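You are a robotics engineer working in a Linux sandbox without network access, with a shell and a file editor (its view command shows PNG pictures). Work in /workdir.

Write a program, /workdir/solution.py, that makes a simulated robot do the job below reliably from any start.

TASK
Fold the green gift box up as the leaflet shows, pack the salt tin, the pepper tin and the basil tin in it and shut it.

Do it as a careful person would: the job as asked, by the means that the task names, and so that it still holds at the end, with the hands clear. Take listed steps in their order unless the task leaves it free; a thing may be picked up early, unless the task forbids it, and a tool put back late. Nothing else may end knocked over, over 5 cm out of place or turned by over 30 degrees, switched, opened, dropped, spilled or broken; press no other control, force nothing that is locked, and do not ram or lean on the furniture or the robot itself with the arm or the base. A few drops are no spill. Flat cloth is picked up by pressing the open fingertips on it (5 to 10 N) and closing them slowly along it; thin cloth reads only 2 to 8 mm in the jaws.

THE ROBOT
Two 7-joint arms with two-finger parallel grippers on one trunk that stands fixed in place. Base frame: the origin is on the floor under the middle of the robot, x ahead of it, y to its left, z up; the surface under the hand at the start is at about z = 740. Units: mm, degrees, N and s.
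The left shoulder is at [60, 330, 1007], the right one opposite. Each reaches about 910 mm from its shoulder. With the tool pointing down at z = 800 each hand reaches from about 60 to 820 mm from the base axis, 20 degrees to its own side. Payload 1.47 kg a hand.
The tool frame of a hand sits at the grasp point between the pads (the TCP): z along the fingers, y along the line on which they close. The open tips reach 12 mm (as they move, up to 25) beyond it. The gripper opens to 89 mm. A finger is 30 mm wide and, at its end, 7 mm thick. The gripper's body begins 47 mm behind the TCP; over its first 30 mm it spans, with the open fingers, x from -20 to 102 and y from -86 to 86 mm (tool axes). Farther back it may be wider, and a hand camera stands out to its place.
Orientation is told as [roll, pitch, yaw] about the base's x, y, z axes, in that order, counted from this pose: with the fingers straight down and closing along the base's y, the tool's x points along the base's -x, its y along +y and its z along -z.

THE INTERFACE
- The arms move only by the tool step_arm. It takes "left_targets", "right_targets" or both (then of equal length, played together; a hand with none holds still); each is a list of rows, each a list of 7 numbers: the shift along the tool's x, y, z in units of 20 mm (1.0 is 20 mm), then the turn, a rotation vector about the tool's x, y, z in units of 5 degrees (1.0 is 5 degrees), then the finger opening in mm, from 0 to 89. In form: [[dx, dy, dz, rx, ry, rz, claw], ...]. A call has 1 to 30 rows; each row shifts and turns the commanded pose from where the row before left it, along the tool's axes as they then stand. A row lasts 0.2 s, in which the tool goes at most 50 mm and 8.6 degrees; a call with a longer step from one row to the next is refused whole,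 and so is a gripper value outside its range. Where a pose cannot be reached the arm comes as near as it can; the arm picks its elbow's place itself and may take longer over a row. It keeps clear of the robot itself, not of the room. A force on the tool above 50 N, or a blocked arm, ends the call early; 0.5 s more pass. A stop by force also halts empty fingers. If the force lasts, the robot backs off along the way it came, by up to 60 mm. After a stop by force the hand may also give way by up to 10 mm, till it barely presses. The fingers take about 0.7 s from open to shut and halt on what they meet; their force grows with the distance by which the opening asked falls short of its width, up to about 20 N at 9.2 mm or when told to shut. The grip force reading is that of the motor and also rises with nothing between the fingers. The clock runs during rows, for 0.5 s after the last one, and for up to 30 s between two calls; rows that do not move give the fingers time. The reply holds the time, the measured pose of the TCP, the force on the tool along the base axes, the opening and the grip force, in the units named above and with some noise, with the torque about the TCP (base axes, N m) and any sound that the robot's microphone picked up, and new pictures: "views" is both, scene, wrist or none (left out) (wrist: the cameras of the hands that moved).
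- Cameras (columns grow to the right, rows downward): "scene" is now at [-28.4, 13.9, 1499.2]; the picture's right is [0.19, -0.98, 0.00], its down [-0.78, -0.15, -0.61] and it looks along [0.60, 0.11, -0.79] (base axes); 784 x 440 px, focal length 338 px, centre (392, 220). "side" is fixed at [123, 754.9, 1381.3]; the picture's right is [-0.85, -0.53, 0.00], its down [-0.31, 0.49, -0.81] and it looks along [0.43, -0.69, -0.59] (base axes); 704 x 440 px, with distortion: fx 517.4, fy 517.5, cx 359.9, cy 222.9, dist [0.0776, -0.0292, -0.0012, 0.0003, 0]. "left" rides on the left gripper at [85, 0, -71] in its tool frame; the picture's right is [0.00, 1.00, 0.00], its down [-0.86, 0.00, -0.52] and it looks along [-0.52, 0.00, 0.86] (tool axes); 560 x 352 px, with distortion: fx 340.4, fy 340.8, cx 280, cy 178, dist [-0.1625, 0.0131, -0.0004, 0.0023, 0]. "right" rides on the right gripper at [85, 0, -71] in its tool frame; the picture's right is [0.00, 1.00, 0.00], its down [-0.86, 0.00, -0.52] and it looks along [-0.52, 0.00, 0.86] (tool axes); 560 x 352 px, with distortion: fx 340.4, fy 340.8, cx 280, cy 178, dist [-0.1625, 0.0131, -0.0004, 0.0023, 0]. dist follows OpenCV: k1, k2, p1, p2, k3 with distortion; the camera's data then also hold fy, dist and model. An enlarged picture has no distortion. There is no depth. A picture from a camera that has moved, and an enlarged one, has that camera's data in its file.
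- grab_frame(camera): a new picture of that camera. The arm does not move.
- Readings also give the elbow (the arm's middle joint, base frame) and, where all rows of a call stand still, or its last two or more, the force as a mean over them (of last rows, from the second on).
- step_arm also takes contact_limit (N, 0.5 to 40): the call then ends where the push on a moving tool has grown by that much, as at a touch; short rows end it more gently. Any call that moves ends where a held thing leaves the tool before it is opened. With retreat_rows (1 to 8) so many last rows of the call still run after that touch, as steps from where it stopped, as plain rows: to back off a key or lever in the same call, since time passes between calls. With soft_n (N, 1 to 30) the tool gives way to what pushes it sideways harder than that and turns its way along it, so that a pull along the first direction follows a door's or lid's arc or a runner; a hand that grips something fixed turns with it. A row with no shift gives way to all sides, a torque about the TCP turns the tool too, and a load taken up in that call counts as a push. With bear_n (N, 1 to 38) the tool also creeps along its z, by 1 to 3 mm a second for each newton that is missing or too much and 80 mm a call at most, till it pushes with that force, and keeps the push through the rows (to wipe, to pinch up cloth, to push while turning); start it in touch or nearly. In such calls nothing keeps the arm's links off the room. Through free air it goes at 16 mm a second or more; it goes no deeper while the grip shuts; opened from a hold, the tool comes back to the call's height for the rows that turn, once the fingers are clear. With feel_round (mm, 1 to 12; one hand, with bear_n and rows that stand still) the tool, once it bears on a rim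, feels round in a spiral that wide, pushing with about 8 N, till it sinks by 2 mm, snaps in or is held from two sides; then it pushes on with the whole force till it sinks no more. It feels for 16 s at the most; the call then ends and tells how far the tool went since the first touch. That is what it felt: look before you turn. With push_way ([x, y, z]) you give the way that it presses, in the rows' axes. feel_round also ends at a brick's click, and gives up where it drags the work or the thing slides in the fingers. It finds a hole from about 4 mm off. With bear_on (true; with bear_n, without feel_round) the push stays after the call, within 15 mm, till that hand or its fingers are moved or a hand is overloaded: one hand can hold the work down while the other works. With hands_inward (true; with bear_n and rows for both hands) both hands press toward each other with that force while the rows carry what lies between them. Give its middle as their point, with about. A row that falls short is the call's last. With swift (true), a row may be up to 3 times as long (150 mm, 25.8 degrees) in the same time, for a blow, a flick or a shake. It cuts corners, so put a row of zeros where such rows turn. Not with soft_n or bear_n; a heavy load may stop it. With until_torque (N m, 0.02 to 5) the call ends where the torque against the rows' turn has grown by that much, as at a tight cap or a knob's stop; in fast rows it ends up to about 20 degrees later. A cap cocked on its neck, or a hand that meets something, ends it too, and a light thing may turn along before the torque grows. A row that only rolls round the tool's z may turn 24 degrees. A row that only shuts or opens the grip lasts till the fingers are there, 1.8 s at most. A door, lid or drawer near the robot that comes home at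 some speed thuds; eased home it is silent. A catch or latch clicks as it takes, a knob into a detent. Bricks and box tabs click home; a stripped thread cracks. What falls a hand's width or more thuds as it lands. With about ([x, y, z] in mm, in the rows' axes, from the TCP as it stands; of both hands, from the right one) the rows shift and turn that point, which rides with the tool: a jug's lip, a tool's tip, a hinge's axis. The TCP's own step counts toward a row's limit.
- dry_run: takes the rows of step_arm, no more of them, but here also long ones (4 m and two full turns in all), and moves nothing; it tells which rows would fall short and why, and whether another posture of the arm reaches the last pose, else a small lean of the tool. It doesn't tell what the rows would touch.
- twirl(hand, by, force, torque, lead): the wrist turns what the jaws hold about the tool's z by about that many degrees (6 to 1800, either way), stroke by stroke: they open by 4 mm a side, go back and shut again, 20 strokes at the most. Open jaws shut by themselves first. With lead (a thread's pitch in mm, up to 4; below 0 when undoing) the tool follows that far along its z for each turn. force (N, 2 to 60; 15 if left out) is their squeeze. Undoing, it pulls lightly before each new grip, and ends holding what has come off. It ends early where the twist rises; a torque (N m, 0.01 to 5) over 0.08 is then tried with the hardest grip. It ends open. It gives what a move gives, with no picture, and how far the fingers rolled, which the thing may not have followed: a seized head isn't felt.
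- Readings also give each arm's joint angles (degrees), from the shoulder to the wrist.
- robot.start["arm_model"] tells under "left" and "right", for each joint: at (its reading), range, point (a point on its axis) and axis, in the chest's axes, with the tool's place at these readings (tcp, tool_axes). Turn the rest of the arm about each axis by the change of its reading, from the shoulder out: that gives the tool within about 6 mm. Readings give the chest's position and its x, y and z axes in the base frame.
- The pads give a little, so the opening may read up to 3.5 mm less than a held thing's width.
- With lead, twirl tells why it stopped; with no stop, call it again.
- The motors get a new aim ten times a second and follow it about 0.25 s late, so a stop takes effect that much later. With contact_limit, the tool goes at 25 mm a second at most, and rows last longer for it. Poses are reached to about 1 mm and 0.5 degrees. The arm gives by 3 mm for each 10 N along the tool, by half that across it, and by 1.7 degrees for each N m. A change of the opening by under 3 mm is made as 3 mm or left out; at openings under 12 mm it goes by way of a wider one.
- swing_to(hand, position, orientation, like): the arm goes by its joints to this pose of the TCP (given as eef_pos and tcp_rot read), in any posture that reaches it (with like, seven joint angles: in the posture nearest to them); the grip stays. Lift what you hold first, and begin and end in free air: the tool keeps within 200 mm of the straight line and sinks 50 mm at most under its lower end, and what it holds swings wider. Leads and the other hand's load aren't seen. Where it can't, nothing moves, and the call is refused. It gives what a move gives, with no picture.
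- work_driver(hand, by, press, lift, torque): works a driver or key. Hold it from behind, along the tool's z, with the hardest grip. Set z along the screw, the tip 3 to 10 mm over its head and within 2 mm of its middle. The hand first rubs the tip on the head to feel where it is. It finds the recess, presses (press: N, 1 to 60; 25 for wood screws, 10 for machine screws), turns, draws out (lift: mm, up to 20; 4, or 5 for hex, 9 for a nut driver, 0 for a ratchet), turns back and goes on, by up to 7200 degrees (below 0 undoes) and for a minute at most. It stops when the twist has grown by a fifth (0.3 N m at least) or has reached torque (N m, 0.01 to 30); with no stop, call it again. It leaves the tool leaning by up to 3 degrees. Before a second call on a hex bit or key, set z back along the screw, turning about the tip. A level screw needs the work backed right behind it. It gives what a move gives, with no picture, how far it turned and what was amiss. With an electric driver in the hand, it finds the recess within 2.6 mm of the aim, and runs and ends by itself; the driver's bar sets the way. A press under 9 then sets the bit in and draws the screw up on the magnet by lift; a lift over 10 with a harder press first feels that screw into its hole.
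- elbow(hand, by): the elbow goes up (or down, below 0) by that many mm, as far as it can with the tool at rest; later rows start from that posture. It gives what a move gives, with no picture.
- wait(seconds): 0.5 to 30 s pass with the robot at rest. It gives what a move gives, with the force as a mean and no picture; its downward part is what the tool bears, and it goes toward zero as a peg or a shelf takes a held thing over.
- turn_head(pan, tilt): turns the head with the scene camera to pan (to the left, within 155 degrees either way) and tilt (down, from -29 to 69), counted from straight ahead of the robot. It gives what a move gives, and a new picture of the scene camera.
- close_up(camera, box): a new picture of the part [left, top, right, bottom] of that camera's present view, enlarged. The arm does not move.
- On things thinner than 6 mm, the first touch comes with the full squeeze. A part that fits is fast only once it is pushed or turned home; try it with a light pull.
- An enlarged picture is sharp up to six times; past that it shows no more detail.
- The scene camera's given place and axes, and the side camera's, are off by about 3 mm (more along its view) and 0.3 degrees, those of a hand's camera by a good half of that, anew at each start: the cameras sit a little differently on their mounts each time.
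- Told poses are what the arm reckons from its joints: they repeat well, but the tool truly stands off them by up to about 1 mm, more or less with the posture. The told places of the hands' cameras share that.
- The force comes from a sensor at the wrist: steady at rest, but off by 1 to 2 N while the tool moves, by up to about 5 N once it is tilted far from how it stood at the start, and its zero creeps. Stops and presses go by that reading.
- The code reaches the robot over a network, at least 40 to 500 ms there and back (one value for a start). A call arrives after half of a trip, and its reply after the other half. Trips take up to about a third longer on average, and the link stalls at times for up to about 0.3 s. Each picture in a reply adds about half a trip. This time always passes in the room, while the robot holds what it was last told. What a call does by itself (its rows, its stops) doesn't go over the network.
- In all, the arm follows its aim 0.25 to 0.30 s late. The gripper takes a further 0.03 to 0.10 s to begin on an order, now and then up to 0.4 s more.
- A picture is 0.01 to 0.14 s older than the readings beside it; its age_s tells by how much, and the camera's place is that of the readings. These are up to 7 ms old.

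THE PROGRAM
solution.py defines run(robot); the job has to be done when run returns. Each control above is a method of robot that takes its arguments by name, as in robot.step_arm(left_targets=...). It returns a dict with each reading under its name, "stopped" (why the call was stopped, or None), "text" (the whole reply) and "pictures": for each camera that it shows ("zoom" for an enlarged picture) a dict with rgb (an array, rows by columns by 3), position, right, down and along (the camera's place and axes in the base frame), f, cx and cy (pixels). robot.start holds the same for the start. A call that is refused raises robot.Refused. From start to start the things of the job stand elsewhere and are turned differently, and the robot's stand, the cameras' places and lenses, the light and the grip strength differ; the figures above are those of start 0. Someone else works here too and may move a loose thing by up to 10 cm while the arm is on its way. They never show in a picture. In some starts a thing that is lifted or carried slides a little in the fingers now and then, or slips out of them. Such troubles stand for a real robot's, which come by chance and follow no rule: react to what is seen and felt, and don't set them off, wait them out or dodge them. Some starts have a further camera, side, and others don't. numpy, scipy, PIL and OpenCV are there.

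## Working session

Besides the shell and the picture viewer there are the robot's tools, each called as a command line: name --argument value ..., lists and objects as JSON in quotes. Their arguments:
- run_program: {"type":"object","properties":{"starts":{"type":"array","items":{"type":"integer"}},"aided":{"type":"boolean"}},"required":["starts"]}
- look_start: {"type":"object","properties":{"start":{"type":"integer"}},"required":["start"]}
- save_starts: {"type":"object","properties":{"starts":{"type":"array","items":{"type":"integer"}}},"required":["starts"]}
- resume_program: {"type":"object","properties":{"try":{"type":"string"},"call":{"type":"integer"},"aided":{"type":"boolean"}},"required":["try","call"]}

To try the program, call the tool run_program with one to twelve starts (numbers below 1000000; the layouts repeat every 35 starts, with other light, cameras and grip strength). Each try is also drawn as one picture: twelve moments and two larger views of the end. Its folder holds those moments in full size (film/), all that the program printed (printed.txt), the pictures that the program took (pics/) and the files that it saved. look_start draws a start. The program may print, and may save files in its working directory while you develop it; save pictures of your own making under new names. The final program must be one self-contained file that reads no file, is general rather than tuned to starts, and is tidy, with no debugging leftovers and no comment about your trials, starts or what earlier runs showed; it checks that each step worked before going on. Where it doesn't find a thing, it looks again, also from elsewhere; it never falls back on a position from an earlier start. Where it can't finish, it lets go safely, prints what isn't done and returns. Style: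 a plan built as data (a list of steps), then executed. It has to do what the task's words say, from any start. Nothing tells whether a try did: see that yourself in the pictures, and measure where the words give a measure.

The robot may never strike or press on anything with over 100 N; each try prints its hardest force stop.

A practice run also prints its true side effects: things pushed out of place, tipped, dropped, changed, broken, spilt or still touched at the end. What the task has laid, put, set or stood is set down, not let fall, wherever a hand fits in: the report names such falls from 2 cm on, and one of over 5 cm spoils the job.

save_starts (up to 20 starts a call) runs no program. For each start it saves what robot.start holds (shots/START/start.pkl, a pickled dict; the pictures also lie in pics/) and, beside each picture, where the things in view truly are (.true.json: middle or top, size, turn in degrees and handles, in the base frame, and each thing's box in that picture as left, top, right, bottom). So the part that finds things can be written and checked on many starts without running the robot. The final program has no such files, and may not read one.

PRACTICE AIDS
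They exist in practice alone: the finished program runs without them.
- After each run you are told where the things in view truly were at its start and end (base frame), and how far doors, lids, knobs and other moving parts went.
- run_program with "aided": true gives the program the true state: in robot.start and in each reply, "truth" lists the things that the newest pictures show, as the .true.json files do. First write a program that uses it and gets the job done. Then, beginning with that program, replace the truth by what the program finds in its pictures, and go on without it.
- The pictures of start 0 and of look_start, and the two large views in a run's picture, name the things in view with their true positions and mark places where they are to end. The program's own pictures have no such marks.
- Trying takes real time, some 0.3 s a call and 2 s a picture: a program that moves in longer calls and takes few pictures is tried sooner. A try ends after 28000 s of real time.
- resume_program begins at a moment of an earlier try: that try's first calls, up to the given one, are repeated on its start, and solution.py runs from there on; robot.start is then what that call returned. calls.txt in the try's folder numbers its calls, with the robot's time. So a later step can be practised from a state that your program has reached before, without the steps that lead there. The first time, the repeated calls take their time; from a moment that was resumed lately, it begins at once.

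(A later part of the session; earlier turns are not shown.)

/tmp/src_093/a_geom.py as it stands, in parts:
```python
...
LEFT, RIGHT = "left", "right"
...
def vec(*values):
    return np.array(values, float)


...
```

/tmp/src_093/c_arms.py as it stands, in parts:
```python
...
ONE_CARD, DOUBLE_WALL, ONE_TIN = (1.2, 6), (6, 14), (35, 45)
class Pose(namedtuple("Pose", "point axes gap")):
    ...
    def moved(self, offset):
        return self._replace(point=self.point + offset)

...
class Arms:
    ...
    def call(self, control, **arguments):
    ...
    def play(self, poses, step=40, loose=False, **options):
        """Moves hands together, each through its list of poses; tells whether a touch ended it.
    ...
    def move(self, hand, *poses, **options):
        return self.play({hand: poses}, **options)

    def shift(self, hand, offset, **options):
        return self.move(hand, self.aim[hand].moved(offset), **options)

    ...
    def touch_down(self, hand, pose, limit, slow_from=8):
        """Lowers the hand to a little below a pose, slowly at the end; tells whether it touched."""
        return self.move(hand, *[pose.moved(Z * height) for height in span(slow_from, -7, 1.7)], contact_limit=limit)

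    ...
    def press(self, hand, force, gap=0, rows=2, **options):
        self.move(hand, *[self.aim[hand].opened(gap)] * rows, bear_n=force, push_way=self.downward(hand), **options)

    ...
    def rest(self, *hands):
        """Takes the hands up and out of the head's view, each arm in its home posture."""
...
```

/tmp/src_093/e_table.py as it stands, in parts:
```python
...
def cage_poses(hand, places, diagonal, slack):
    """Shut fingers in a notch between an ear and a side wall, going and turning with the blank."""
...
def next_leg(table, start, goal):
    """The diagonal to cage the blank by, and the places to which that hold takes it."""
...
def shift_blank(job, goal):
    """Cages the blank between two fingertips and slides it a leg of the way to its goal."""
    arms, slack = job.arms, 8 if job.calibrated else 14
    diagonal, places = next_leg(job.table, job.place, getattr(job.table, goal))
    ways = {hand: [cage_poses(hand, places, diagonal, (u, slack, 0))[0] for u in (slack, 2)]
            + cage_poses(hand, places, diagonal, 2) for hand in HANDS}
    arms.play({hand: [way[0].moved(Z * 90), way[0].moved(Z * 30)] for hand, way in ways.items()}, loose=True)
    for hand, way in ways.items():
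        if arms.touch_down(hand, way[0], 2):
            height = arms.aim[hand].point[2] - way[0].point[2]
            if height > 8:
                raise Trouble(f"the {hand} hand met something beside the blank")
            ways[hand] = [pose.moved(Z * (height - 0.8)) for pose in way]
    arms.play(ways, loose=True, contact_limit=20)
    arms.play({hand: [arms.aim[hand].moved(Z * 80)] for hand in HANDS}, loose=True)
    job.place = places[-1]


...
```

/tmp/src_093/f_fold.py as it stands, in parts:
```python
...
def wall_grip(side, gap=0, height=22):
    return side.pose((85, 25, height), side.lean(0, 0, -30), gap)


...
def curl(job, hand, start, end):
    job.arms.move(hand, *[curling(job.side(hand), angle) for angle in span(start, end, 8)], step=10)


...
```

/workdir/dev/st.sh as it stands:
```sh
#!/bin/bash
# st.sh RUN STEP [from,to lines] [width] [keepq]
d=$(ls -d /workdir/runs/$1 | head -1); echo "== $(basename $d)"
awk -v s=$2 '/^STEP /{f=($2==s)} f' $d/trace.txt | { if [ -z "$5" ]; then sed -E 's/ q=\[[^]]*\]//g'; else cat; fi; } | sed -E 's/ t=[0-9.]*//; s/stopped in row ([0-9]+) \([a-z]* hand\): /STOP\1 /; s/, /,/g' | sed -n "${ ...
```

```bash
cd /workdir; cat src/f_fold.py
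```

```text
# ---------------------------------------------------------------- front wall, back wall and ears

def fold_front(job):
    """Gets a fingertip under the jutting front wall and bends it over while the floor is held."""
    arms, holder, side = job.arms, job.side(LEFT), job.side(RIGHT)

    def pose_at(angle):
        along, inward = vec(0, -cos(angle), sin(angle)), vec(0, sin(angle), cos(angle))
        if angle < 56:
            edge = vec(35, -54, CARD / 2) + along * 62.5 - inward * CARD / 2
            return side.pose(edge + 24 * vec(0, sin(25), -cos(25)), side.lean(90, 12, -25),
                             facing=(0, cos(25), sin(25)))
        tip = vec(35, -54, CARD / 2) + along * np.interp(angle, (55, 90), (40, 50)) - inward * CARD / 2
        return side.pose(tip, side.lean(90, 12, np.interp(angle, (55, 110), (-35, -17))), facing=Y)

    start = max(0, job.angles["front"] - 20) if job.angles["front"] > 45 else 0
    arms.hold_down(LEFT, holder.pose((15, 25, CARD), holder.lean(90, 20, 25), facing=-Z), 22, 120)
    arms.approach(RIGHT, pose_at(start).moved(side.way(0, -18, -9)), 60)
    arms.move(RIGHT, pose_at(start).moved(-Z * 9), step=10)
    arms.bend(RIGHT, pose_at, start, job.top_angle("front", 155, 88), 60)
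    arms.rest(RIGHT)
    arms.shift(LEFT, Z * 25, step=6)


def front_grip(side, wall=90, out=30):
    """The grip on the front wall, from above and leant out to the hand's side."""
    up = vec(0, -cos(wall), sin(wall))
    return side.pose(vec(38, -54, CARD / 2) + up * 33, side.tool(-up * cos(out) - X * sin(out), -X))


def hold_front(job, hand, goal=None, out=30):
    """Takes the front wall, sets it upright and slides the box by it to a place."""
    arms = job.arms
    arms.take(hand, front_grip(job.side(hand), job.angles["front"], out), 40, 55, 140)
    job.place = goal or job.table.work
    arms.move(hand, front_grip(job.side(hand), 90, out).moved(Z), front_grip(job.side(hand), 90, out), step=15)
    arms.check_hold(hand, ONE_CARD)


def centre_box(job):
    """Brings the box back to its place if it has been moved."""
    if apart(job.place, job.table.work) > 25 or abs(wrap(job.place.yaw)) > 8:
        hand = nearer_hand(job.place)
        hold_front(job, hand, out=0)
        job.arms.release(hand, 30, 70)
        job.arms.rest(hand)
        job.look()


def lid_hinge(wall, pull=0):
    """Where the lid's crease is, as (v, z), with the back wall at an angle."""
    return vec(54 + 63 * cos(wall) - pull, CARD / 2 + 63 * sin(wall))


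def wing_grip(side, hinge, slope, skew):
    """The grip on a flat lid wing from the side, skewed toward the lid's top; the lid rises at slope."""
    along = vec(0, cos(slope), sin(slope))
    return side.pose(vec(88, *hinge) + along * 55, side.tool(-X * cos(skew) - along * sin(skew), along))


def upright_grip(side, wall, lid, skew=30):
    return wing_grip(side, lid_hinge(wall), wall + lid, skew)


def hold_wing(job, hand):
    job.arms.take(hand, upright_grip(job.side(hand), job.angles["back"], job.angles["lid"]), 85, 87, 230)


def lift_back(job):
    """Rolls the box so that a wing comes off the table, takes it, and draws the back wall up."""
    arms, wall, lid = job.arms, job.angles["back"], job.angles["lid"]
    most = min(28, 28 - wall / 2)
    hold_front(job, LEFT, job.table.flat, out=0)

    def side(hand, roll):
        return Side(hand, rolled(job.place, LEFT, min(roll, most), 135))

    grip = upright_grip(side(RIGHT, most), wall, lid, 0)
    arms.approach(RIGHT, grip.backed(87).opened(60), 200)
    arms.call("elbow", hand=RIGHT, by=100)
    arms.move(LEFT, *[front_grip(side(LEFT, roll), out=0) for roll in span(4, most, 4)])
    arms.check_hold(LEFT, ONE_CARD)
    arms.slide_on(RIGHT, grip)
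    way = [(28 - 22 * t, vec(-54 + 171 * cos(16.4 * t), CARD / 2 + 171 * sin(16.4 * t)), 28 * t)
           for t in np.linspace(0.15, 1, 7)]
    way += [(6, vec(v, 49.6), slope) for v, slope in ((104, 31), (98, 36), (94, 44), (91, 52))]
    way += [(max(0, 18.5 - angle / 4), lid_hinge(angle, 2.5) + (0, 1), angle + 8) for angle in range(56, 93, 6)]
    way = [row for row in way if row[2] >= wall + lid]
    arms.play({LEFT: [front_grip(side(LEFT, roll), out=0) for roll, _, _ in way],
               RIGHT: [wing_grip(side(RIGHT, roll), hinge, slope, 0) for roll, hinge, slope in way]}, step=15)
    arms.check_hold(RIGHT, ONE_CARD)
    arms.grip(RIGHT, 13)
    arms.move(RIGHT, upright_grip(job.side(RIGHT), 92, 8).opened(13))
    arms.grip(RIGHT, 0)
    arms.check_hold(RIGHT, ONE_CARD)
    arms.release(LEFT, 30, 50)
    arms.shift(LEFT, job.side(LEFT).way(200, -60, 40))
    job.angles.update(back=92, lid=8)


def fold_back(job):
    """Bends the back wall over by the lid's wing, the elbow low so that the wrist can roll that far."""
    arms = job.arms
    if job.angles["back"] < 40:
        lift_back(job)
    else:
        centre_box(job)
        hold_wing(job, RIGHT)
    side, start, lid = job.side(RIGHT), job.angles["back"], job.angles["lid"]
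    arms.set_elbow(RIGHT, 410)
    arms.bend(RIGHT, lambda wall: upright_grip(side, wall, np.interp(wall, (start, 140), (lid, 4))),
              start, min(job.top_angle("back", 142, 80), 150), 90, dwell=20)
    arms.check_hold(RIGHT, ONE_CARD)
    arms.release(RIGHT, 70, 87)


def fold_ear(job, hand, wall, first_top):
    """Sweeps an ear inward with the shut fingers; the back one is reached from under the wing."""
    arms, side, name = job.arms, job.side(hand), f"{hand} {wall} ear"
    toward, stand = (1, job.angles["back"]) if wall == "back" else (-1, 90)
    up, inward = vec(0, toward * cos(stand), sin(stand)), vec(0, -toward * sin(stand), cos(stand))

    def pose_at(angle):
        along, facing = X * cos(angle) + inward * sin(angle), inward * cos(angle) - X * sin(angle)
        u, v, _ = vec(85, toward * 54, 0) + up * 20 + along * 36 - facing * CARD / 2
        axes = (side.lean(30, np.interp(angle, (20, 50), (50, 35)), -22) if wall == "back"
                else side.lean(90, 8, np.interp(angle, (0, 90, 130), (-12, 0, 8))))
        return side.pose((u, v, 20), axes, facing=facing)

    start, aside = (-25, side.way(60, 0, 30)) if wall == "back" else (-48, 0)
    arms.approach(hand, pose_at(start).moved(aside), 170)
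    arms.bend(hand, pose_at, start, job.top_angle(name, first_top, 88), 70)
    arms.shift(hand, side.way(30, 0, 0))
    arms.shift(hand, side.way(50, 0, 90))


EAR_RANGE = (78, 100)


def fold_ears(job, hand):
    hold_front(job, OTHER[hand])
    for wall, first_top in (("back", 156), ("front", 148)):
        if job.angles[f"{hand} {wall} ear"] < EAR_RANGE[0]:
            fold_ear(job, hand, wall, first_top)
    job.arms.rest(hand)
    job.arms.release(OTHER[hand], 30, 75)


# ---------------------------------------------------------------- the double side walls

SIDE_HINGE = vec(88.3, 0, CARD / 2)


def side_finger(side, point, facing, lean, gap, back=0):
    """The upper finger's leading edge at a point, the hand leant outward and toward the robot."""
    upper, shaft = vec(-cos(lean), 0, sin(lean)), vec(sin(lean), 0, cos(lean))
    tip = point - upper * (gap / 2 + 6.5 * (upper @ facing > 0)) + shaft * 16 * sin(back) + Y * (4 + 0.7 * back)
    return side.pose(tip, side.lean(0, lean) @ turn_about(Y, -back), gap)


def lifting(side, angle):
    """Shut fingers under the far end of the whole side, which stands at an angle."""
    along, inward = vec(cos(angle), 0, sin(angle)), vec(-sin(angle), 0, cos(angle))
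    end = SIDE_HINGE + along * 131 - inward * CARD / 2
    tip = end - 27 * (vec(sin(45), 0, cos(45)) if angle < 45 else along)
    return side_finger(side, tip, inward, np.interp(angle, (45, 80), (45, 60)), 0)


def curling(side, angle):
    """One finger keeps the outer wall upright while the other turns the inner wall in by angle."""
    top = np.interp(angle, (0, 80), (0, 66))
    along, inward = vec(-sin(angle), 0, cos(angle)), vec(-cos(angle), 0, -sin(angle))
    tip = (SIDE_HINGE + Z * 63 + vec(-sin(top), 0, cos(top)) * 6.9
           + along * np.interp(angle, (90, 170), (36, 46)) - inward * CARD / 2)
    lean = min(60, 90 - angle / 2)
    gap = (89.6 - tip[0]) / cos(lean) if angle >= 60 else 70
    return side_finger(side, tip, inward, lean, gap, np.interp(angle, (10, 80), (0, 30)))


def straddling(side, u):
    """Wide open fingers about a creased side that has sprung back, the lower one at u."""
    return side_finger(side, vec(u - 62.2, 0, 100), -Z, 45, 88, 30)


def wall_grip(side, gap=0, height=22):
    return side.pose((85, 25, height), side.lean(0, 0, -30), gap)


def hold_wall(job, hand):
    job.arms.take(hand, wall_grip(job.side(hand)), 30, 75, 200, DOUBLE_WALL)


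def raise_side(job, hand, held_at):
    """Stands a side up. To get under a flat one, the other hand, holding at held_at, tilts the box."""
    arms, side, holder = job.arms, job.side(hand), OTHER[hand]
    if job.angles[f"{hand} outer"] > 35:
        arms.approach(hand, straddling(side, 140).moved(side.way(40, 0, 40)), 200)
        arms.move(hand, straddling(side, 140), straddling(side, 90), curling(side, 100), step=15)
        return
    start = min(max(15, job.angles[f"{hand} outer"] - 10), 20)
    arms.approach(hand, lifting(side, start).moved(side.way(25, 0, 8)), 140)
    arms.move(holder, *[held_at(Side(holder, rolled(job.place, holder, roll, 89))) for roll in (3, 6, 9, 11)])
    arms.move(hand, lifting(side, start), step=15)
    arms.move(holder, *[held_at(Side(holder, rolled(job.place, holder, roll, 89))) for roll in (8, 4, 0)])
    arms.move(hand, *[lifting(side, angle) for angle in span(20, 90, 5)])
    arms.move(hand, *[curling(side, angle) for angle in (0, 0, *span(0, 100, 10))], step=10)


def curl(job, hand, start, end):
    job.arms.move(hand, *[curling(job.side(hand), angle) for angle in span(start, end, 8)], step=10)


def leave_sprung(job, hand):
    side = job.side(hand)
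    job.arms.move(hand, straddling(side, 90), straddling(side, 140), step=20)
    job.arms.shift(hand, side.way(50, 0, 60))


def crease_side(job, hand):
    """Creases a side's three folds, so that it stays up and can be taken again from above."""
    hold_front(job, OTHER[hand])
    raise_side(job, hand, front_grip)
    curl(job, hand, 100, 168)
    job.arms.wait(3)
    curl(job, hand, 168, 100)
    leave_sprung(job, hand)
    job.angles.update({f"{hand} outer": 50, f"{hand} top": 50, f"{hand} inner": 45})
    job.arms.rest(hand)
    job.arms.release(OTHER[hand], 30, 75)


def press_home(job, hand):
    """Curls the inner wall in and presses the double wall down till both its tabs have clicked.

    The palm sets the tabs on the floor, a squeeze slides them to their slots, and as the fingers
    loosen again the whole push goes into them.
    """
    arms, side = job.arms, job.side(hand)
    for push in (30, 34, 37):
        wanted = arms.clicks + 2
        curl(job, hand, 100, 172)
        arms.move(hand, *[wall_grip(side, 14, 25)] * 2, step=4)
        for force, gap, rows in ((15, 14, 8), (4, 14, 3), (4, 4, 4), (push, 4, 5), (push, 14, 7)):
            arms.press(hand, force, gap, rows)
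        arms.move(hand, wall_grip(side, 14), step=4)
        if arms.clicks >= wanted:
            break
        curl(job, hand, 172, 100)
    else:
        leave_sprung(job, hand)
        raise Trouble(f"the {hand} wall's tabs did not click")
    arms.release(hand, 26, 100)
    home = ["front", "back"] + [name for name in PANELS if name.startswith(hand) and "wing" not in name]
    job.angles.update(dict.fromkeys(home, 90))
    job.loose -= set(home)
    job.latched.add(hand)


def latch_first_side(job, hand):
    """Creases a side and latches it while the other hand holds a wing.

    The back wall leans out at first, so that its ear stands up and makes the inner crease take
    most of the bend; then it is set upright, and the side closes over the ear.
    """
    arms, holder = job.arms, OTHER[hand]
    centre_box(job)
    hold_wing(job, holder)
    wall, lid = min(job.angles["back"], 76), job.angles["lid"]
    arms.move(holder, upright_grip(job.side(holder), wall, lid), step=8)
    raise_side(job, hand, lambda side: upright_grip(side, wall, lid))
    curl(job, hand, 100, 165)
    curl(job, hand, 165, 100)
    arms.move(holder, upright_grip(job.side(holder), 91, 2), step=5)
    arms.check_hold(holder, ONE_CARD)
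    press_home(job, hand)
    arms.rest(hand)
    arms.release(holder, 70, 87)


def latch_second_side(job, hand):
    centre_box(job)
    hold_wall(job, OTHER[hand])
    raise_side(job, hand, wall_grip)
    press_home(job, hand)
    job.arms.rest(hand)
    job.arms.release(OTHER[hand], 26, 100)


def bend_lid_back(job, hand):
    """Bends the lid back, out of the way of the hands."""
    arms = job.arms
    centre_box(job)
    side = job.side(hand)
    hold_wall(job, OTHER[hand])
    hold_wing(job, hand)
    top = job.top_angle("lid", -40, -16)
    arms.bend(hand, lambda lid: upright_grip(side, 90, lid), job.angles["lid"], top, -16, dwell=3)
    arms.release(hand, 60, 87)
    arms.rest(hand)
    arms.release(OTHER[hand], 26, 100)
```

```bash
cd /workdir; for d in runs/09[023]_*; do echo -n "$(basename $d) "; awk '/^STEP /{f=($2==12)} f' $d/trace.txt | grep -A1 -m1 "latch_second_side/raise_side" | sed -E 's/ q=\[[^]]*\]//g' | grep -oE "F=\[[^]]*\] g=[0-9.]+|r[oti]=[0-9.]+" | tr '\n' ' '; awk '/^STEP /{f=($2==12)} f' $d/trace.txt | grep -m2 "raise_side/approach" | tail -1 | grep -oE "r[oti]=[0-9.]+" | tr '\n' ' '; awk '/^STEP /{f=($2==11)} f' $d/trace.txt | grep LOOK | tail -1 | grep -oE "r[oti]=[0-9./]+" | tr '\n' ' '; echo; done
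```

```text
090_start70 F=[0, -1, 1] g=58.1 ro=85.9 rt=36.4 ri=68.4 F=[0, -3, 3] g=13.3 ro=90.4 rt=59.3 ri=114.8 rt=33.4 ri=63.4 ro=49/50 rt=55/34 ri=42/64 
090_start71 F=[0, -1, 1] g=58.1 ro=86.6 rt=36.4 ri=68.3 F=[0, -2, 1] g=15.1 ro=89.8 rt=58.4 ri=113.6 rt=33.5 ri=63.0 ro=50/50 rt=48/34 ri=49/63 
090_start73 F=[1, -1, 0] g=57.9 ro=85.8 rt=36.9 ri=68.2 F=[0, -1, 2] g=14.7 ro=89.7 rt=60.4 ri=112.1 rt=34.1 ri=63.7 ro=49/50 rt=49/34 ri=50/64 
090_start74 F=[-1, -2, 1] g=58.3 ro=85.2 rt=36.4 ri=67.9 F=[0, -2, 2] g=13.6 ro=89.9 rt=58.9 ri=114.5 rt=33.2 ri=62.6 ro=50/50 rt=54/33 ri=40/63 
090_start77 F=[1, -2, 0] g=58.3 ro=84.1 rt=37.4 ri=68.4 F=[1, -2, 2] g=13.9 ro=89.8 rt=60.3 ri=112.9 rt=34.3 ri=63.6 ro=49/50 rt=50/34 ri=48/64 
090_start82 F=[2, -1, -1] g=58.8 ro=84.9 rt=37.2 ri=68.1 F=[1, -2, 1] g=13.3 ro=89.9 rt=60.8 ri=113.7 rt=33.6 ri=62.6 ro=47/50 rt=52/34 ri=46/63 
090_start83 F=[0, -1, 1] g=58.9 ro=86.8 rt=36.3 ri=67.6 F=[0, -2, 2] g=14.4 ro=90.1 rt=60.1 ri=112.3 rt=33.7 ri=62.7 ro=49/50 rt=53/34 ri=45/63 
090_start84 F=[0, -1, 1] g=58.8 ro=85.9 rt=36.8 ri=67.5 F=[-1, -3, 2] g=12.7 ro=90.0 rt=60.9 ri=113.9 rt=33.9 ri=62.5 ro=48/49 rt=56/34 ri=43/63 
090_start85 F=[0, -1, 0] g=58.1 ro=85.2 rt=37.1 ri=68.0 F=[0, -2, 2] g=14.1 ro=89.8 rt=59.7 ri=113.5 rt=34.1 ri=62.8 ro=49/50 rt=48/34 ri=50/63 
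090_start86 F=[0, -2, 2] g=58.3 ro=86.9 rt=36.1 ri=68.2 F=[0, -3, 2] g=14.9 ro=89.9 rt=57.7 ri=114.6 rt=33.7 ri=62.9 ro=49/50 rt=54/34 ri=44/63 
090_start87 F=[0, -2, 1] g=58.2 ro=86.4 rt=36.9 ri=67.4 F=[0, -2, 2] g=14.1 ro=89.9 rt=60.5 ri=112.8 rt=34.1 ri=62.9 ro=49/50 rt=53/34 ri=44/63 
090_start89 F=[-1, -1, 2] g=58.0 ro=83.6 rt=37.3 ri=69.4 F=[-1, -1, 2] g=13.6 ro=89.9 rt=59.8 ri=114.1 rt=33.4 ri=63.0 ro=48/50 rt=55/34 ri=43/63 
092_start105 F=[-1, -1, 1] g=58.4 ro=87.0 rt=36.4 ri=66.8 F=[-1, -2, 2] g=14.8 ro=89.7 rt=59.2 ri=112.6 rt=34.5 ri=63.4 ro=51/50 rt=54/34 ri=40/63 
092_start106 F=[-1, 0, 0] g=57.9 ro=86.1 rt=36.7 ri=68.5 F=[0, -2, 1] g=14.7 ro=89.8 rt=58.5 ri=113.9 rt=33.3 ri=63.1 ro=50/50 rt=52/33 ri=44/63 
092_start107 F=[1, 0, 0] g=58.0 ro=86.1 rt=35.7 ri=69.2 F=[1, 0, 0] g=15.5 ro=89.8 rt=56.8 ri=114.2 rt=31.8 ri=62.4 ro=50/50 rt=47/32 ri=47/62 
092_start109 F=[0, -2, 2] g=57.9 ro=85.1 rt=37.8 ri=67.2 F=[0, -3, 2] g=14.1 ro=89.8 rt=61.0 ri=112.2 rt=34.7 ri=62.3 ro=48/50 rt=54/35 ri=45/62 
092_start110 F=[0, -1, 0] g=58.4 ro=86.1 rt=36.8 ri=67.7 F=[0, 0, 0] g=15.6 ro=89.8 rt=57.8 ri=113.6 rt=33.9 ri=63.0 ro=47/50 rt=59/34 ri=41/63 
092_start111 F=[0, -1, 0] g=58.1 ro=86.2 rt=36.4 ri=67.5 F=[0, -2, 2] g=13.7 ro=89.9 rt=59.7 ri=114.1 rt=33.9 ri=62.9 ro=49/50 rt=54/34 ri=44/63 
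092_start113 F=[1, 0, 3] g=58.0 ro=85.3 rt=36.4 ri=68.9 F=[1, -1, 3] g=15.6 ro=90.0 rt=58.4 ri=112.7 rt=33.1 ri=62.8 ro=49/50 rt=53/33 ri=45/63 
092_start114 F=[0, -2, 1] g=58.1 ro=88.2 rt=35.4 ri=68.3 F=[-1, -2, 2] g=15.3 ro=89.8 rt=58.2 ri=113.6 rt=32.5 ri=62.7 ro=49/50 rt=50/33 ri=45/63 
092_start115 F=[0, -2, 0] g=58.8 ro=83.7 rt=36.2 ri=70.2 F=[0, -2, 0] g=14.4 ro=90.0 rt=55.9 ri=116.8 rt=32.8 ri=64.2 ro=48/50 rt=54/33 ri=45/64 
092_start116 F=[1, 0, 0] g=58.0 ro=85.9 rt=35.7 ri=69.0 F=[0, -2, 1] g=12.9 ro=90.1 rt=58.1 ri=116.7 rt=32.7 ri=63.3 ro=48/50 rt=50/33 ri=47/63 
092_start121 F=[-1, -2, 0] g=58.0 ro=87.0 rt=37.0 ri=67.0 F=[-1, -3, 0] g=12.7 ro=90.0 rt=60.6 ri=114.5 rt=35.1 ri=63.4 ro=50/50 rt=48/35 ri=50/63 
092_start123 F=[-1, 0, 0] g=58.4 ro=85.6 rt=36.3 ri=68.4 F=[-1, 2, 1] g=15.6 ro=89.7 rt=58.6 ri=112.7 rt=33.6 ri=63.2 ro=49/50 rt=51/34 ri=47/63 
093_start106 F=[-1, 0, -1] g=57.9 ro=85.2 rt=36.8 ri=69.3 F=[-1, 0, 0] g=14.4 ro=89.9 rt=58.2 ri=114.5 rt=32.7 ri=62.4 ro=50/50 rt=53/33 ri=42/62 
093_start141 F=[-1, 0, 0] g=58.0 ro=86.7 rt=37.1 ri=68.3 F=[0, -1, 0] g=14.0 ro=89.9 rt=58.3 ri=115.2 rt=34.0 ri=63.1 ro=48/50 rt=64/34 ri=32/63 
093_start143 F=[0, -1, 1] g=58.0 ro=87.9 rt=36.0 ri=66.6 F=[-1, -3, 3] g=14.0 ro=89.9 rt=58.3 ri=114.8 rt=33.4 ri=62.4 ro=50/50 rt=49/33 ri=46/62 
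093_start147 F=[0, -1, 0] g=58.0 ro=86.0 rt=36.2 ri=68.9 F=[-1, -2, 2] g=14.8 ro=90.0 rt=57.4 ri=114.4 rt=32.4 ri=63.0 ro=49/50 rt=52/32 ri=44/63 
093_start152 F=[1, -3, 2] g=58.3 ro=83.6 rt=37.3 ri=69.0 F=[0, -4, 3] g=14.8 ro=89.8 rt=58.7 ri=113.5 rt=33.3 ri=62.6 ro=50/50 rt=46/33 ri=50/63 
093_start153 F=[0, -8, 0] g=63.6 ro=50.6 rt=15.8 ri=94.8 F=[-2, 1, 2] g=61.4 ro=65.2 rt=13.2 ri=104.6 rt=33.7 ri=62.8 ro=50/50 rt=53/34 ri=44/63 
093_start154 F=[1, -1, 1] g=58.4 ro=86.8 rt=35.6 ri=68.2 F=[1, -2, 3] g=14.8 ro=90.3 rt=58.8 ri=113.4 rt=32.9 ri=62.7 ro=50/50 rt=50/33 ri=44/63 
093_start155 F=[-1, -2, -1] g=58.3 ro=84.7 rt=36.6 ri=69.4 F=[-1, -1, 1] g=13.2 ro=90.0 rt=58.9 ri=115.6 rt=33.2 ri=63.1 ro=49/50 rt=53/33 ri=44/63 
093_start157 F=[1, -3, 3] g=58.5 ro=85.8 rt=36.6 ri=68.7 F=[1, -3, 4] g=15.2 ro=89.8 rt=58.0 ri=113.9 rt=32.6 ri=62.3 ro=50/50 rt=51/33 ri=43/62 
093_start159 F=[1, -1, 1] g=58.0 ro=85.9 rt=37.4 ri=67.7 F=[0, -1, 2] g=14.8 ro=89.8 rt=59.3 ri=113.0 rt=33.9 ri=61.5 ro=48/49 rt=53/34 ri=45/62 
093_start86 F=[0, -2, 1] g=58.1 ro=85.4 rt=37.0 ri=67.9 F=[0, -2, 2] g=14.4 ro=89.8 rt=58.4 ri=114.2 rt=33.4 ri=62.3 ro=50/50 rt=47/34 ri=49/62 
093_start87 F=[0, -1, 0] g=58.2 ro=85.9 rt=36.8 ri=67.5 F=[-1, -2, 3] g=13.1 ro=89.9 rt=60.2 ri=113.8 rt=34.1 ri=62.7 ro=49/50 rt=53/34 ri=45/63 
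```

```bash
cd /workdir; ls runs/093_start153/film; sed -n '303p;330p' runs/093_start153/calls.txt; dev/st.sh 093_start153 12 7,9 400 q; dev/st.sh 093_start152 12 7,9 400 q; dev/st.sh 093_start154 12 7,9 400 q
```

```text
00_0s.png
01_45s.png
02_79s.png
03_132s.png
04_186s.png
05_306s.png
06_440s.png
07_645s.png
08_755s.png
09_932s.png
10_1089s.png
11_1289s.png
303 654.1 s step_arm
330 709.3 s step_arm
== 093_start153
  [301] raise_side/approach R p=[506,-138,940] F=[0,1,1] g=88.1 q=[-82,72,92,145,-97,26,-92]  | fr=88 ba=90 LID=-16 lfe=90 lbe=90 lo=89.6 lt=89.8 li=90.6 ri=62.8 @491,24,-1^1/0
  [302] raise_side/approach R p=[506,-139,863] F=[0,1,1] g=88.1 q=[-79,78,79,143,-116,25,-86]  | fr=88 ba=90 lfe=90 lbe=90 lo=89.6 lt=89.8 li=90.6 rt=33.7 ri=62.8 @492,24,-1^1/0
  [303] latch_second_side/raise_side R p=[505,-66,802] F=[0,-8,0] g=63.6 q=[-62,86,76,138,-133,40,-72]  | lfe=90 lbe=90 lo=90.4 lt=89.8 li=90.7 rfe=88 rbe=89 ro=50.6 rt=15.8 ri=94.8 @494,30,0^2/1
== 093_start152
  [286] raise_side/approach R p=[514,-190,940] F=[1,-1,1] g=87.7 q=[-91,71,91,146,-81,23,-113]  | fr=88 ba=89 LID=-15 lfe=90 lbe=90 lo=89.6 lt=89.2 li=91.3 ri=62.6 @492,-28,1^1/0
  [287] raise_side/approach R p=[514,-191,862] F=[1,-1,2] g=87.7 q=[-85,72,76,143,-100,15,-104]  | fr=88 ba=89 lfe=90 lbe=90 lo=89.6 lt=89.2 li=91.3 rt=33.3 ri=62.6 @492,-28,2^1/0
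  [288] latch_second_side/raise_side R p=[508,-112,803] F=[1,-3,2] g=58.3 q=[-70,83,74,139,-126,31,-83]  | lfe=90 lbe=90 lo=89.8 lt=89.1 li=91.3 rfe=89 rbe=90 ro=83.6 rt=37.3 ri=69.0 @492,-27,1^1/0
== 093_start154
  [288] raise_side/approach R p=[509,-115,939] F=[1,0,0] g=87.6 q=[-77,55,88,142,-95,12,-86]  | fr=88 ba=90 LID=-16 lfe=90 lbe=90 lo=89.6 lt=89.9 li=90.5 ri=62.7 @491,47,1^1/0
  [289] raise_side/approach R p=[509,-116,863] F=[1,0,0] g=87.6 q=[-71,66,77,138,-120,16,-73]  | fr=88 ba=90 lfe=90 lbe=90 lo=89.6 lt=89.9 li=90.5 rt=32.9 ri=62.7 @491,46,1^1/0
  [290] latch_second_side/raise_side R p=[504,-38,804] F=[1,-1,1] g=58.4 q=[-54,77,74,134,-134,32,-63]  | lfe=90 lbe=90 lo=89.8 lt=89.9 li=90.5 rfe=89 rbe=91 ro=86.8 rt=35.6 ri=68.2 @491,47,1^1/0
```

```bash
cd /workdir; cat > solution.py <<'EOF'
def run(robot):
    s = robot.start
    print(s["right_eef_pos"], s["right_finger_gap"], s["right_wrist_force"])
    for t in s.get("truth") or []:
        if "right" in t["name"]: print(t["name"], t.get("now"))
    for cam in ("right", "left", "scene", "side"):
        try: r = robot.grab_frame(camera=cam)
        except Exception as e: print(e); continue
    r = robot.close_up(camera="scene", box=[330, 150, 470, 260])
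    for t in r.get("truth") or []:
        if "right" in t["name"]: print(t["name"], t.get("now"))
EOF
```

```text
(no output)
```

resume_program --try "093_start153" --call 303 --aided true

```text
start 153: the program ran to its end; ended at 650 s after 5 calls; force stops 0; side effects: gift box right side is still touched; gift box right inner is still touched; gift box left side is still touched; gift box left inner is still touched; picture: runs/094_start153/film.png
truly, at the start (base frame, mm): green gift box middle [541.0, -7.0, 741.0], turned -86.0 degrees; salt tin middle [442.0, 332.0, 749.0], turned -103.0 degrees; green gift box inside top [545.0, -7.0, 743.0], turned -86.0 degrees; pepper tin middle [388.0, -139.0, 749.0], turned -172.0 degrees; basil tin middle [446.0, -287.0, 749.0], turned -50.0 degrees; green gift box right front ear middle [463.0, -121.0, 741.0], turned to -0.0 degrees (shut 90.0, open 0.0); green gift box right inner wall middle [552.0, -196.0, 741.0], turned to 0.0 degrees (shut 90.0, open 0.0); green gift box right wall top middle [550.0, -161.0, 741.0], turned to 0.0 degrees (shut 90.0, open 0.0); green gift box right outer wall middle [548.0, -127.0, 741.0], turned to -0.0 degrees (shut 90.0, open 0.0); green gift box left front ear middle [450.0, 97.0, 741.0], turned to -0.0 degrees (shut 90.0, open 0.0); green gift box left inner wall middle [529.0, 182.0, 741.0], turned to 0.0 degrees (shut 90.0, open 0.0); green gift box left wall top middle [531.0, 148.0, 741.0], turned to 0.0 degrees (shut 90.0, open 0.0); green gift box front wall middle [456.0, -12.0, 741.0], turned to 0.0 degrees (shut 90.0, open 0.0); green gift box left outer wall middle [533.0, 113.0, 741.0], turned to -0.0 degrees (shut 90.0, open 0.0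); green gift box right back ear middle [631.0, -110.0, 741.0], turned to 0.0 degrees (shut 90.0, open 0.0); green gift box left back ear middle [618.0, 107.0, 741.0], turned to 0.0 degrees (shut 90.0, open 0.0)
truly, at the end (base frame, mm): green gift box middle [487.0, 25.0, 742.0], turned -91.0 degrees; salt tin middle [442.0, 332.0, 749.0], turned -103.0 degrees; green gift box inside top [491.0, 25.0, 743.0], turned -91.0 degrees; pepper tin middle [540.0, -278.0, 749.0], turned -180.0 degrees; basil tin middle [446.0, -287.0, 749.0], turned -50.0 degrees; green gift box right wall top middle [486.0, -69.0, 807.0], turned to 38.2 degrees (shut 90.0, open 0.0); green gift box left back ear middle [519.0, 110.0, 772.0], turned to 89.5 degrees (shut 90.0, open 0.0); green gift box left inner wall middle [488.0, 107.0, 774.0], turned to 90.5 degrees (shut 90.0, open 0.0); green gift box left outer wall middle [488.0, 113.0, 773.0], turned to 89.8 degrees (shut 90.0, open 0.0); green gift box left wall top middle [488.0, 110.0, 805.0], turned to 89.9 degrees (shut 90.0, open 0.0); green gift box right inner wall middle [487.0, -37.0, 804.0], turned to 70.2 degrees (shut 90.0, open 0.0); green gift box right outer wall middle [486.0, -67.0, 773.0], turned to 83.2 degrees (shut 90.0, open 0.0); green gift box right back ear middle [517.0, -61.0, 772.0], turned to 89.8 degrees (shut 90.0, open 0.0); green gift box left front ear middle [457.0, 110.0, 772.0], turned to 89.5 degrees (shut 90.0, open 0.0); green gift box right front ear middle [455.0, -60.0, 772.0], turned to 88.8 degrees (shut 90.0, open 0.0); green gift box right lid wing middle [556.0, -76.0, 855.0], turned to -0.2 degrees (shut 90.0, open 0.0)
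truly, parts that move: green gift box right front ear turns from 90 (shut) to 0 (open) degrees: -0 at the start, -42.2 to 149.2 on the way, 88.8 at the end; green gift box right inner wall turns from 90 (shut) to 0 (open) degrees: 0 at the start, 0 to 111.2 on the way, 70.2 at the end; green gift box right wall top turns from 90 (shut) to 0 (open) degrees: 0 at the start, 0 to 67.4 on the way, 38.2 at the end; green gift box right outer wall turns from 90 (shut) to 0 (open) degrees: -0 at the start, -0 to 90.4 on the way, 83.2 at the end; green gift box left front ear turns from 90 (shut) to 0 (open) degrees: -0 at the start, -42.2 to 141.9 on the way, 89.5 at the end; green gift box left inner wall turns from 90 (shut) to 0 (open) degrees: 0 at the start, 0 to 113.7 on the way, 90.5 at the end; green gift box left wall top turns from 90 (shut) to 0 (open) degrees: 0 at the start, 0 to 92.1 on the way, 89.9 at the end; green gift box front wall turns from 90 (shut) to 0 (open) degrees: 0 at the start, 0 to 150.4 on the way, 88.3 at the end
[502.2, -61.3, 804.0] 58.5 [0.2, -0.3, 1.3]
green gift box right wall top 38.0
green gift box right inner wall 69.3
green gift box right outer wall 84.3
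green gift box right back ear 89.8
green gift box right front ear 88.9
green gift box right lid wing -0.2
green gift box right wall top 38.2
green gift box right inner wall 70.2
green gift box right outer wall 83.2
green gift box right back ear 89.8
green gift box right front ear 88.8
green gift box right lid wing -0.2
```

```bash
cd /workdir; python3 - <<'EOF'
import re
p='src/f_fold.py'; s=open(p).read()
old='''        curl(job, hand, 100, 172)
        arms.move(hand, *[wall_grip(side, 14, 25)] * 2, step=4)
        for force, gap, rows in ((15, 14, 8), (4, 14, 3), (4, 4, 4), (push, 4, 5), (push, 14, 7)):
            arms.press(hand, force, gap, rows)
        arms.move(hand, wall_grip(side, 14), step=4)
        if arms.clicks >= wanted:
'''
new='''        curl(job, hand, 100, 172)
        if arms.gap(hand) < 3 * DOUBLE_WALL[1]:
            arms.move(hand, *[wall_grip(side, 14, 25)] * 2, step=4)
            for force, gap, rows in ((15, 14, 8), (4, 14, 3), (4, 4, 4), (push, 4, 5), (push, 14, 7)):
                arms.press(hand, force, gap, rows)
            arms.move(hand, wall_grip(side, 14), step=4)
        if arms.clicks >= wanted:
'''
assert old in s
open(p,'w').write(s.replace(old,new))
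EOF
grep -h "press_home/curl" runs/09[023]_*/trace.txt | grep -oE " g=[0-9]+" | sort | uniq -c | sort -k2 | tr '\n' ' '
python3 dev/build.py dev 4 093_start87 4
cat >> solution.py <<'EOF'

def experiment(job):
    arms = job.arms
    diagonal, places = next_leg(job.table, job.place, job.table.edge)
    base = [cage_poses(LEFT, places, diagonal, (u, 8, 0))[0] for u in (8, 2)] + cage_poses(LEFT, places, diagonal, 2)
    for name, off, dz in (("asis", vec(0,0,0), -0.8), ("away", vec(-10,25,0), -0.8), ("high", vec(0,0,0), 0.7)):
        for k in range(7):
            way = [p.moved(off) for p in base[:6]]
            arms.play({LEFT: [way[0].moved(Z * 90), way[0].moved(Z * 30)]}, loose=True)
            arms.touch_down(LEFT, way[0], 2)
            h = arms.aim[LEFT].point[2] - way[0].point[2]
            way = [p.moved(Z * (h + dz)) for p in way]
            try: r = arms.play({LEFT: way}, loose=True, contact_limit=6)
            except Trouble as e: r = str(e)[:70]
            print(name, k, round(h, 1), r, arms.reading["stopped"] and arms.reading["stopped"][:130], np.round(arms.reading["left_eef_pos"], 1), arms.force(LEFT), np.round(arms.reading["left_joint angles"]))
            if r and k < 2: arms.call("grab_frame", camera=LEFT)
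            arms.shift(LEFT, Z * 80, loose=True)
            if k % 2: arms.rest(LEFT)
EOF
```

```text
      7  g=12      19  g=13      33  g=14      14  g=15       7  g=16       2  g=57       1  g=58       1  g=61       1  g=62       1  g=63       3  g=65 resume 093_start87 69
```

resume_program --try "093_start87" --call 69 --aided true

```text
start 87: the program ran to its end; ended at 320 s after 116 calls; force stops 0; side effects: none; picture: runs/095_start87/film.png
truly, at the start (base frame, mm): green gift box middle [495.0, 134.0, 741.0], turned -106.0 degrees; salt tin middle [329.0, 372.0, 749.0], turned -136.0 degrees; green gift box inside top [499.0, 133.0, 743.0], turned -106.0 degrees; pepper tin middle [633.0, -155.0, 749.0], turned -141.0 degrees; basil tin middle [359.0, -103.0, 749.0], turned 96.0 degrees; green gift box right inner wall middle [443.0, -48.0, 741.0], turned to 0.0 degrees (shut 90.0, open 0.0); green gift box right wall top middle [452.0, -15.0, 741.0], turned to 0.0 degrees (shut 90.0, open 0.0); green gift box left front ear middle [445.0, 262.0, 741.0], turned to -0.0 degrees (shut 90.0, open 0.0); green gift box right outer wall middle [462.0, 19.0, 741.0], turned to -0.0 degrees (shut 90.0, open 0.0); green gift box front wall middle [413.0, 158.0, 741.0], turned to 0.0 degrees (shut 90.0, open 0.0); green gift box right back ear middle [546.0, 6.0, 741.0], turned to 0.0 degrees (shut 90.0, open 0.0); green gift box right front ear middle [384.0, 53.0, 741.0], turned to -0.0 degrees (shut 90.0, open 0.0); green gift box left outer wall middle [529.0, 249.0, 741.0], turned to -0.0 degrees (shut 90.0, open 0.0); green gift box left wall top middle [538.0, 283.0, 741.0], turned to 0.0 degrees (shut 90.0, open 0.0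); green gift box left inner wall middle [548.0, 316.0, 741.0], turned to 0.0 degrees (shut 90.0, open 0.0); green gift box right lid wing middle [630.0, -9.0, 741.0], turned to 0.0 degrees (shut 90.0, open 0.0)
truly, at the end (base frame, mm): green gift box middle [445.0, 49.0, 742.0], turned -91.0 degrees; salt tin middle [329.0, 372.0, 749.0], turned -136.0 degrees; green gift box inside top [449.0, 49.0, 743.0], turned -91.0 degrees; pepper tin middle [633.0, -155.0, 749.0], turned -141.0 degrees; basil tin middle [360.0, -236.0, 749.0], turned -180.0 degrees; green gift box left front ear middle [364.0, 160.0, 742.0], turned to 0.2 degrees (shut 90.0, open 0.0); green gift box left wall top middle [449.0, 204.0, 742.0], turned to 0.0 degrees (shut 90.0, open 0.0); green gift box left outer wall middle [448.0, 169.0, 742.0], turned to -0.0 degrees (shut 90.0, open 0.0); green gift box left inner wall middle [450.0, 238.0, 742.0], turned to -0.0 degrees (shut 90.0, open 0.0); green gift box front wall middle [360.0, 52.0, 742.0], turned to 0.0 degrees (shut 90.0, open 0.0); green gift box left back ear middle [532.0, 156.0, 742.0], turned to 0.0 degrees (shut 90.0, open 0.0); green gift box back wall middle [531.0, 47.0, 742.0], turned to -0.0 degrees (shut 90.0, open 0.0); green gift box right front ear middle [358.0, -57.0, 742.0], turned to 0.0 degrees (shut 90.0, open 0.0); green gift box left lid wing middle [617.0, 145.0, 742.0], turned to 0.0 degrees (shut 90.0, open 0.0); green gift box right outer wall middle [442.0, -71.0, 742.0], turned to -0.0 degrees (shut 90.0, open 0.0); green gift box lid middle [615.0, 45.0, 742.0], turned to 0.0 degrees (shut 90.0, open 0.0)
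truly, parts that move: green gift box right inner wall turns from 90 (shut) to 0 (open) degrees: 0 at the start, 0 to 0 on the way, 0 at the end; green gift box right wall top turns from 90 (shut) to 0 (open) degrees: 0 at the start, 0 to 0 on the way, 0 at the end; green gift box left front ear turns from 90 (shut) to 0 (open) degrees: -0 at the start, -0 to 0.2 on the way, 0.2 at the end; green gift box right outer wall turns from 90 (shut) to 0 (open) degrees: -0 at the start, -0 to -0 on the way, -0 at the end; green gift box front wall turns from 90 (shut) to 0 (open) degrees: 0 at the start, 0 to 0 on the way, 0 at the end; green gift box right back ear turns from 90 (shut) to 0 (open) degrees: 0 at the start, 0 to 0 on the way, 0 at the end; green gift box right front ear turns from 90 (shut) to 0 (open) degrees: -0 at the start, -0 to -0 on the way, 0 at the end; green gift box left outer wall turns from 90 (shut) to 0 (open) degrees: -0 at the start, -0 to -0 on the way, -0 at the end
2  1.4] [-70.  26.  82. 153. -51.  34. -58.]
asis 6 -0.1 True stopped in row 3 (left hand): the force on the tool changed by as much as was asked; the commanded pose now lies on the row's line [374.1 211.4 764.4] [-1.2  0.2  2.4] [-71.  35.  83. 152. -60.  41. -51.]
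away 0 -0.5 True stopped in row 3 (left hand): the force on the tool changed by as much as was asked; the commanded pose now lies on the row's line [364.7 235.8 764.3] [-0.3 -0.3 -0.2] [-80.  36.  87. 155. -62.  42. -54.]
away 1 -0.3 True stopped in row 3 (left hand): the force on the tool changed by as much as was asked; the commanded pose now lies on the row's line [364.3 236.2 764.4] [ 0.  -0.1  0. ] [-80.  36.  87. 155. -62.  42. -54.]
away 2 -0.1 True stopped in row 3 (left hand): the force on the tool changed by as much as was asked; the commanded pose now lies on the row's line [364.9 235.6 764.5] [ 0.   0.  -0.4] [-80.  44.  87. 154. -67.  48. -51.]
away 3 -0.3 True stopped in row 3 (left hand): the force on the tool changed by as much as was asked; the commanded pose now lies on the row's line [364.4 235.7 764.2] [ 0.1 -0.3 -0.3] [-79.  42.  87. 154. -66.  47. -51.]
away 4 -0.5 True stopped in row 3 (left hand): the force on the tool changed by as much as was asked; the commanded pose now lies on the row's line [364.7 236.3 764.3] [ 0.1 -0.4 -0.4] [-80.  49.  87. 154. -71.  53. -49.]
away 5 -0.4 True stopped in row 3 (left hand): the force on the tool changed by as much as was asked; the commanded pose now lies on the row's line [364.9 236.7 764.3] [-0.4 -0.5  0.8] [-80.  47.  87. 154. -70.  52. -49.]
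away 6 -0.5 True stopped in row 3 (left hand): the force on the tool changed by as much as was asked; the commanded pose now lies on the row's line [365.  235.9 764.6] [ 0.   0.2 -0.3] [-80.  53.  88. 153. -73.  56. -48.]
high 0 -0.1 False None [346.1 204.2 765.3] [ 0.2  0.2 -0.2] [-75.  49.  88. 155. -71.  53. -41.]
high 1 -0.3 False None [345.6 203.2 765.3] [ 0.2 -0.2 -0.1] [-75.  48.  88. 155. -71.  52. -42.]
high 2 -0.3 False None [345.9 203.6 765.1] [-0.1 -0.3 -0.2] [-74.  56.  89. 154. -75.  60. -39.]
high 3 -0.2 False None [346.4 204.4 764.7] [-0.1 -0.1  0. ] [-75.  56.  89. 154. -75.  59. -40.]
high 4 -0.3 False None [346.2 204.  764.8] [ 0.1  0.1 -0.2] [-75.  62.  89. 154. -78.  65. -38.]
high 5 -0.4 False None [346.2 204.1 765.3] [ 0.1 -0.1 -0.1] [-75.  62.  89. 154. -78.  64. -39.]
high 6 -0.5 False None [346.3 203.8 765.1] [ 0.3 -0.2 -0.3] [-82.  10. 100. 160. -26.  24. -73.]
```

```bash
cd /workdir; cut -c1-60,140-230 runs/095_start87/printed.txt | head -8; cat > dev/legs.sh <<'EOF'
#!/bin/bash
for d in /workdir/runs/$1*; do echo "$(basename $d): $(awk '/^STEP /{f=($2==2||$2==4); if(f) printf " | S%s",$2} f && /^LOOK/{printf " %s%s%s",$3,$4,$5} f && /shift_blank L.*stopped/{printf " STOP"}' $d/trace.txt)"; done
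EOF
chmod +x dev/legs.sh; dev/legs.sh 093; dev/legs.sh 092; grep -n "class Table" -A25 src/b_sight.py
```

```text
asis 0 -0.2 True stopped in row 3 (left hand): the force on w's line [375.3 210.9 764.5] [-0.3 -0.1  0.7] [-63.  10.  79. 156. -24.  24. -77.]
asis 1 -0.1 True stopped in row 2 (left hand): the force on w's line [374.2 211.7 764.6] [-0.2 -0.3  0.6] [-62.   8.  79. 156. -20.  23. -80.]
asis 2 -0.3 True stopped in row 2 (left hand): the force on w's line [374.3 212.3 764.4] [-1.9  0.4  2.8] [-67.  18.  81. 154. -39.  28. -66.]
asis 3 -0.4 True stopped in row 2 (left hand): the force on w's line [374.4 211.7 764.4] [-0.5 -0.6  0.5] [-67.  16.  81. 155. -36.  28. -68.]
asis 4 -0.4 True stopped in row 2 (left hand): the force on w's line [374.3 210.9 764.4] [-1.1  0.   3.1] [-69.  28.  82. 152. -52.  36. -57.]
asis 5 -0.2 True stopped in row 3 (left hand): the force on w's line [374.7 211.5 764.5] [-0.9 -0.2  1.4] [-70.  26.  82. 153. -51.  34. -58.]
asis 6 -0.1 True stopped in row 3 (left hand): the force on w's line [374.1 211.4 764.4] [-1.2  0.2  2.4] [-71.  35.  83. 152. -60.  41. -51.]
away 0 -0.5 True stopped in row 3 (left hand): the force on w's line [364.7 235.8 764.3] [-0.3 -0.3 -0.2] [-80.  36.  87. 155. -62.  42. -54.]
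093_start106:  | S2 [485.6,53.2,-0.3] | S4 [477.6,46.5,-2.8]
093_start141:  | S2 [486.0,51.0,-0.1] | S4 [474.2,46.6,-2.0]
093_start143:  | S2 [477.7,-27.5,-2.8] | S4 [473.7,-25.1,-2.0]
093_start147:  | S2 [499.2,-0.2,-2.4] | S4 [472.5,-0.7,-2.1]
093_start152:  | S2 [490.8,-30.5,2.0] | S4 [428.7,-27.9,2.8]
093_start153:  | S2 [499.8,25.4,2.8] | S4 [427.2,25.0,3.2]
093_start154:  | S2 [498.8,41.0,-2.6] | S4 [472.8,46.7,-1.7]
093_start155:  | S2 [566.0,26.4,-86.8] [495.5,-33.5,-2.0] | S4 [476.4,-27.9,-2.8]
093_start157:  | S2 [443.8,51.1,-2.0] | S4 STOP [442.5,49.6,-1.7] [373.1,48.3,-2.4]
093_start159:  | S2 [481.5,-26.4,2.0] | S4 [425.1,-27.2,2.1]
093_start86:  | S2 [502.6,-54.2,-2.0] | S4 [473.9,-51.3,-2.6]
093_start87:  | S2 [447.6,52.0,-1.7] | S4 STOP [445.4,50.0,-1.6] STOP [445.6,49.8,-1.3] [375.8,48.1,-2.6]
092_start105:  | S2 [566.9,-33.7,86.8] [495.2,25.2,1.2] | S4 [475.9,25.9,2.0]
092_start106:  | S2 [486.6,53.0,0.0] | S4 [475.9,46.7,-2.2]
092_start107:  | S2 [470.8,-50.5,-1.4] | S4 [424.4,-53.1,-2.3]
092_start109:  | S2 [508.8,45.0,2.8] | S4 [424.2,49.1,2.8]
092_start110:  | S2 [449.2,-1.0,-2.0] | S4 [373.3,-4.1,-2.4]
092_start111:  | S2 [496.1,-31.0,2.3] | S4 [472.9,-27.6,2.1]
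092_start113:  | S2 [489.4,-3.6,2.0] | S4 [424.2,-1.4,2.4]
092_start114:  | S2 [494.4,-52.9,-2.8] | S4 [474.9,-50.2,-2.4]
092_start115:  | S2 [573.4,-80.0,86.3] [502.6,-20.5,1.6] | S4 [474.3,-27.0,2.3]
092_start116:  | S2 [457.8,30.6,2.0] | S4 [372.7,21.4,3.0]
092_start121:  | S2 [494.6,-53.5,-2.0] | S4 [472.3,-52.0,-2.0]
092_start123:  | S2 STOP [472.9,-91.4,10.2] STOP [473.2,-88.4,9.6] [479.5,-47.2,-0.3] | S4 [419.9,-53.1,-2.4]
171:class Table(namedtuple("Table", "front left right")):
172-    """The table's edges, and the places on it where the box is worked on."""
173-
174-    @property
175-    def area(self):
176-        """The middle of the part that the hands reach, and how far that goes along u and v."""
177-        return Place(self.front + 255, (self.left + self.right) / 2, 0), ((self.left - self.right) / 2 + 10, 265)
178-
179-    @property
180-    def work(self):
181-        return Place(490, (self.left + self.right) / 4, 0)
182-
183-    @property
184-    def flat(self):
185-        """Where the flat lid stays well short of the leaflet."""
186-        return self.work._replace(x=min(self.work.x, self.front + 150))
187-
188-    @property
189-    def edge(self):
190-        """Where the front wall juts out, so that a finger gets under it."""
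191-        return self.work._replace(x=self.front + 81)
192-
193-
194-def find_table(view):
195-    """The front and side edges of the white table, which stands square to the robot."""
196-    xs, ys = np.arange(200, 700, 1.0), np.arange(-620, 620, 2.0)
```

```bash
cd /workdir; python3 - <<'EOF'
p='src/e_table.py'; s=open(p).read()
s=s.replace("(height - 0.8)","(height + 0.5)").replace("arms.play(ways, loose=True, contact_limit=20)","arms.play(ways, loose=True, contact_limit=8)")
s=s.replace('''    """Cages the blank between two fingertips and slides it a leg of the way to its goal."""''','''    """Cages the blank between two fingertips, just clear of the table, and slides it a leg of its way."""''')
open(p,'w').write(s)
EOF
python3 dev/build.py dev 4
```

```text
(no output)
```

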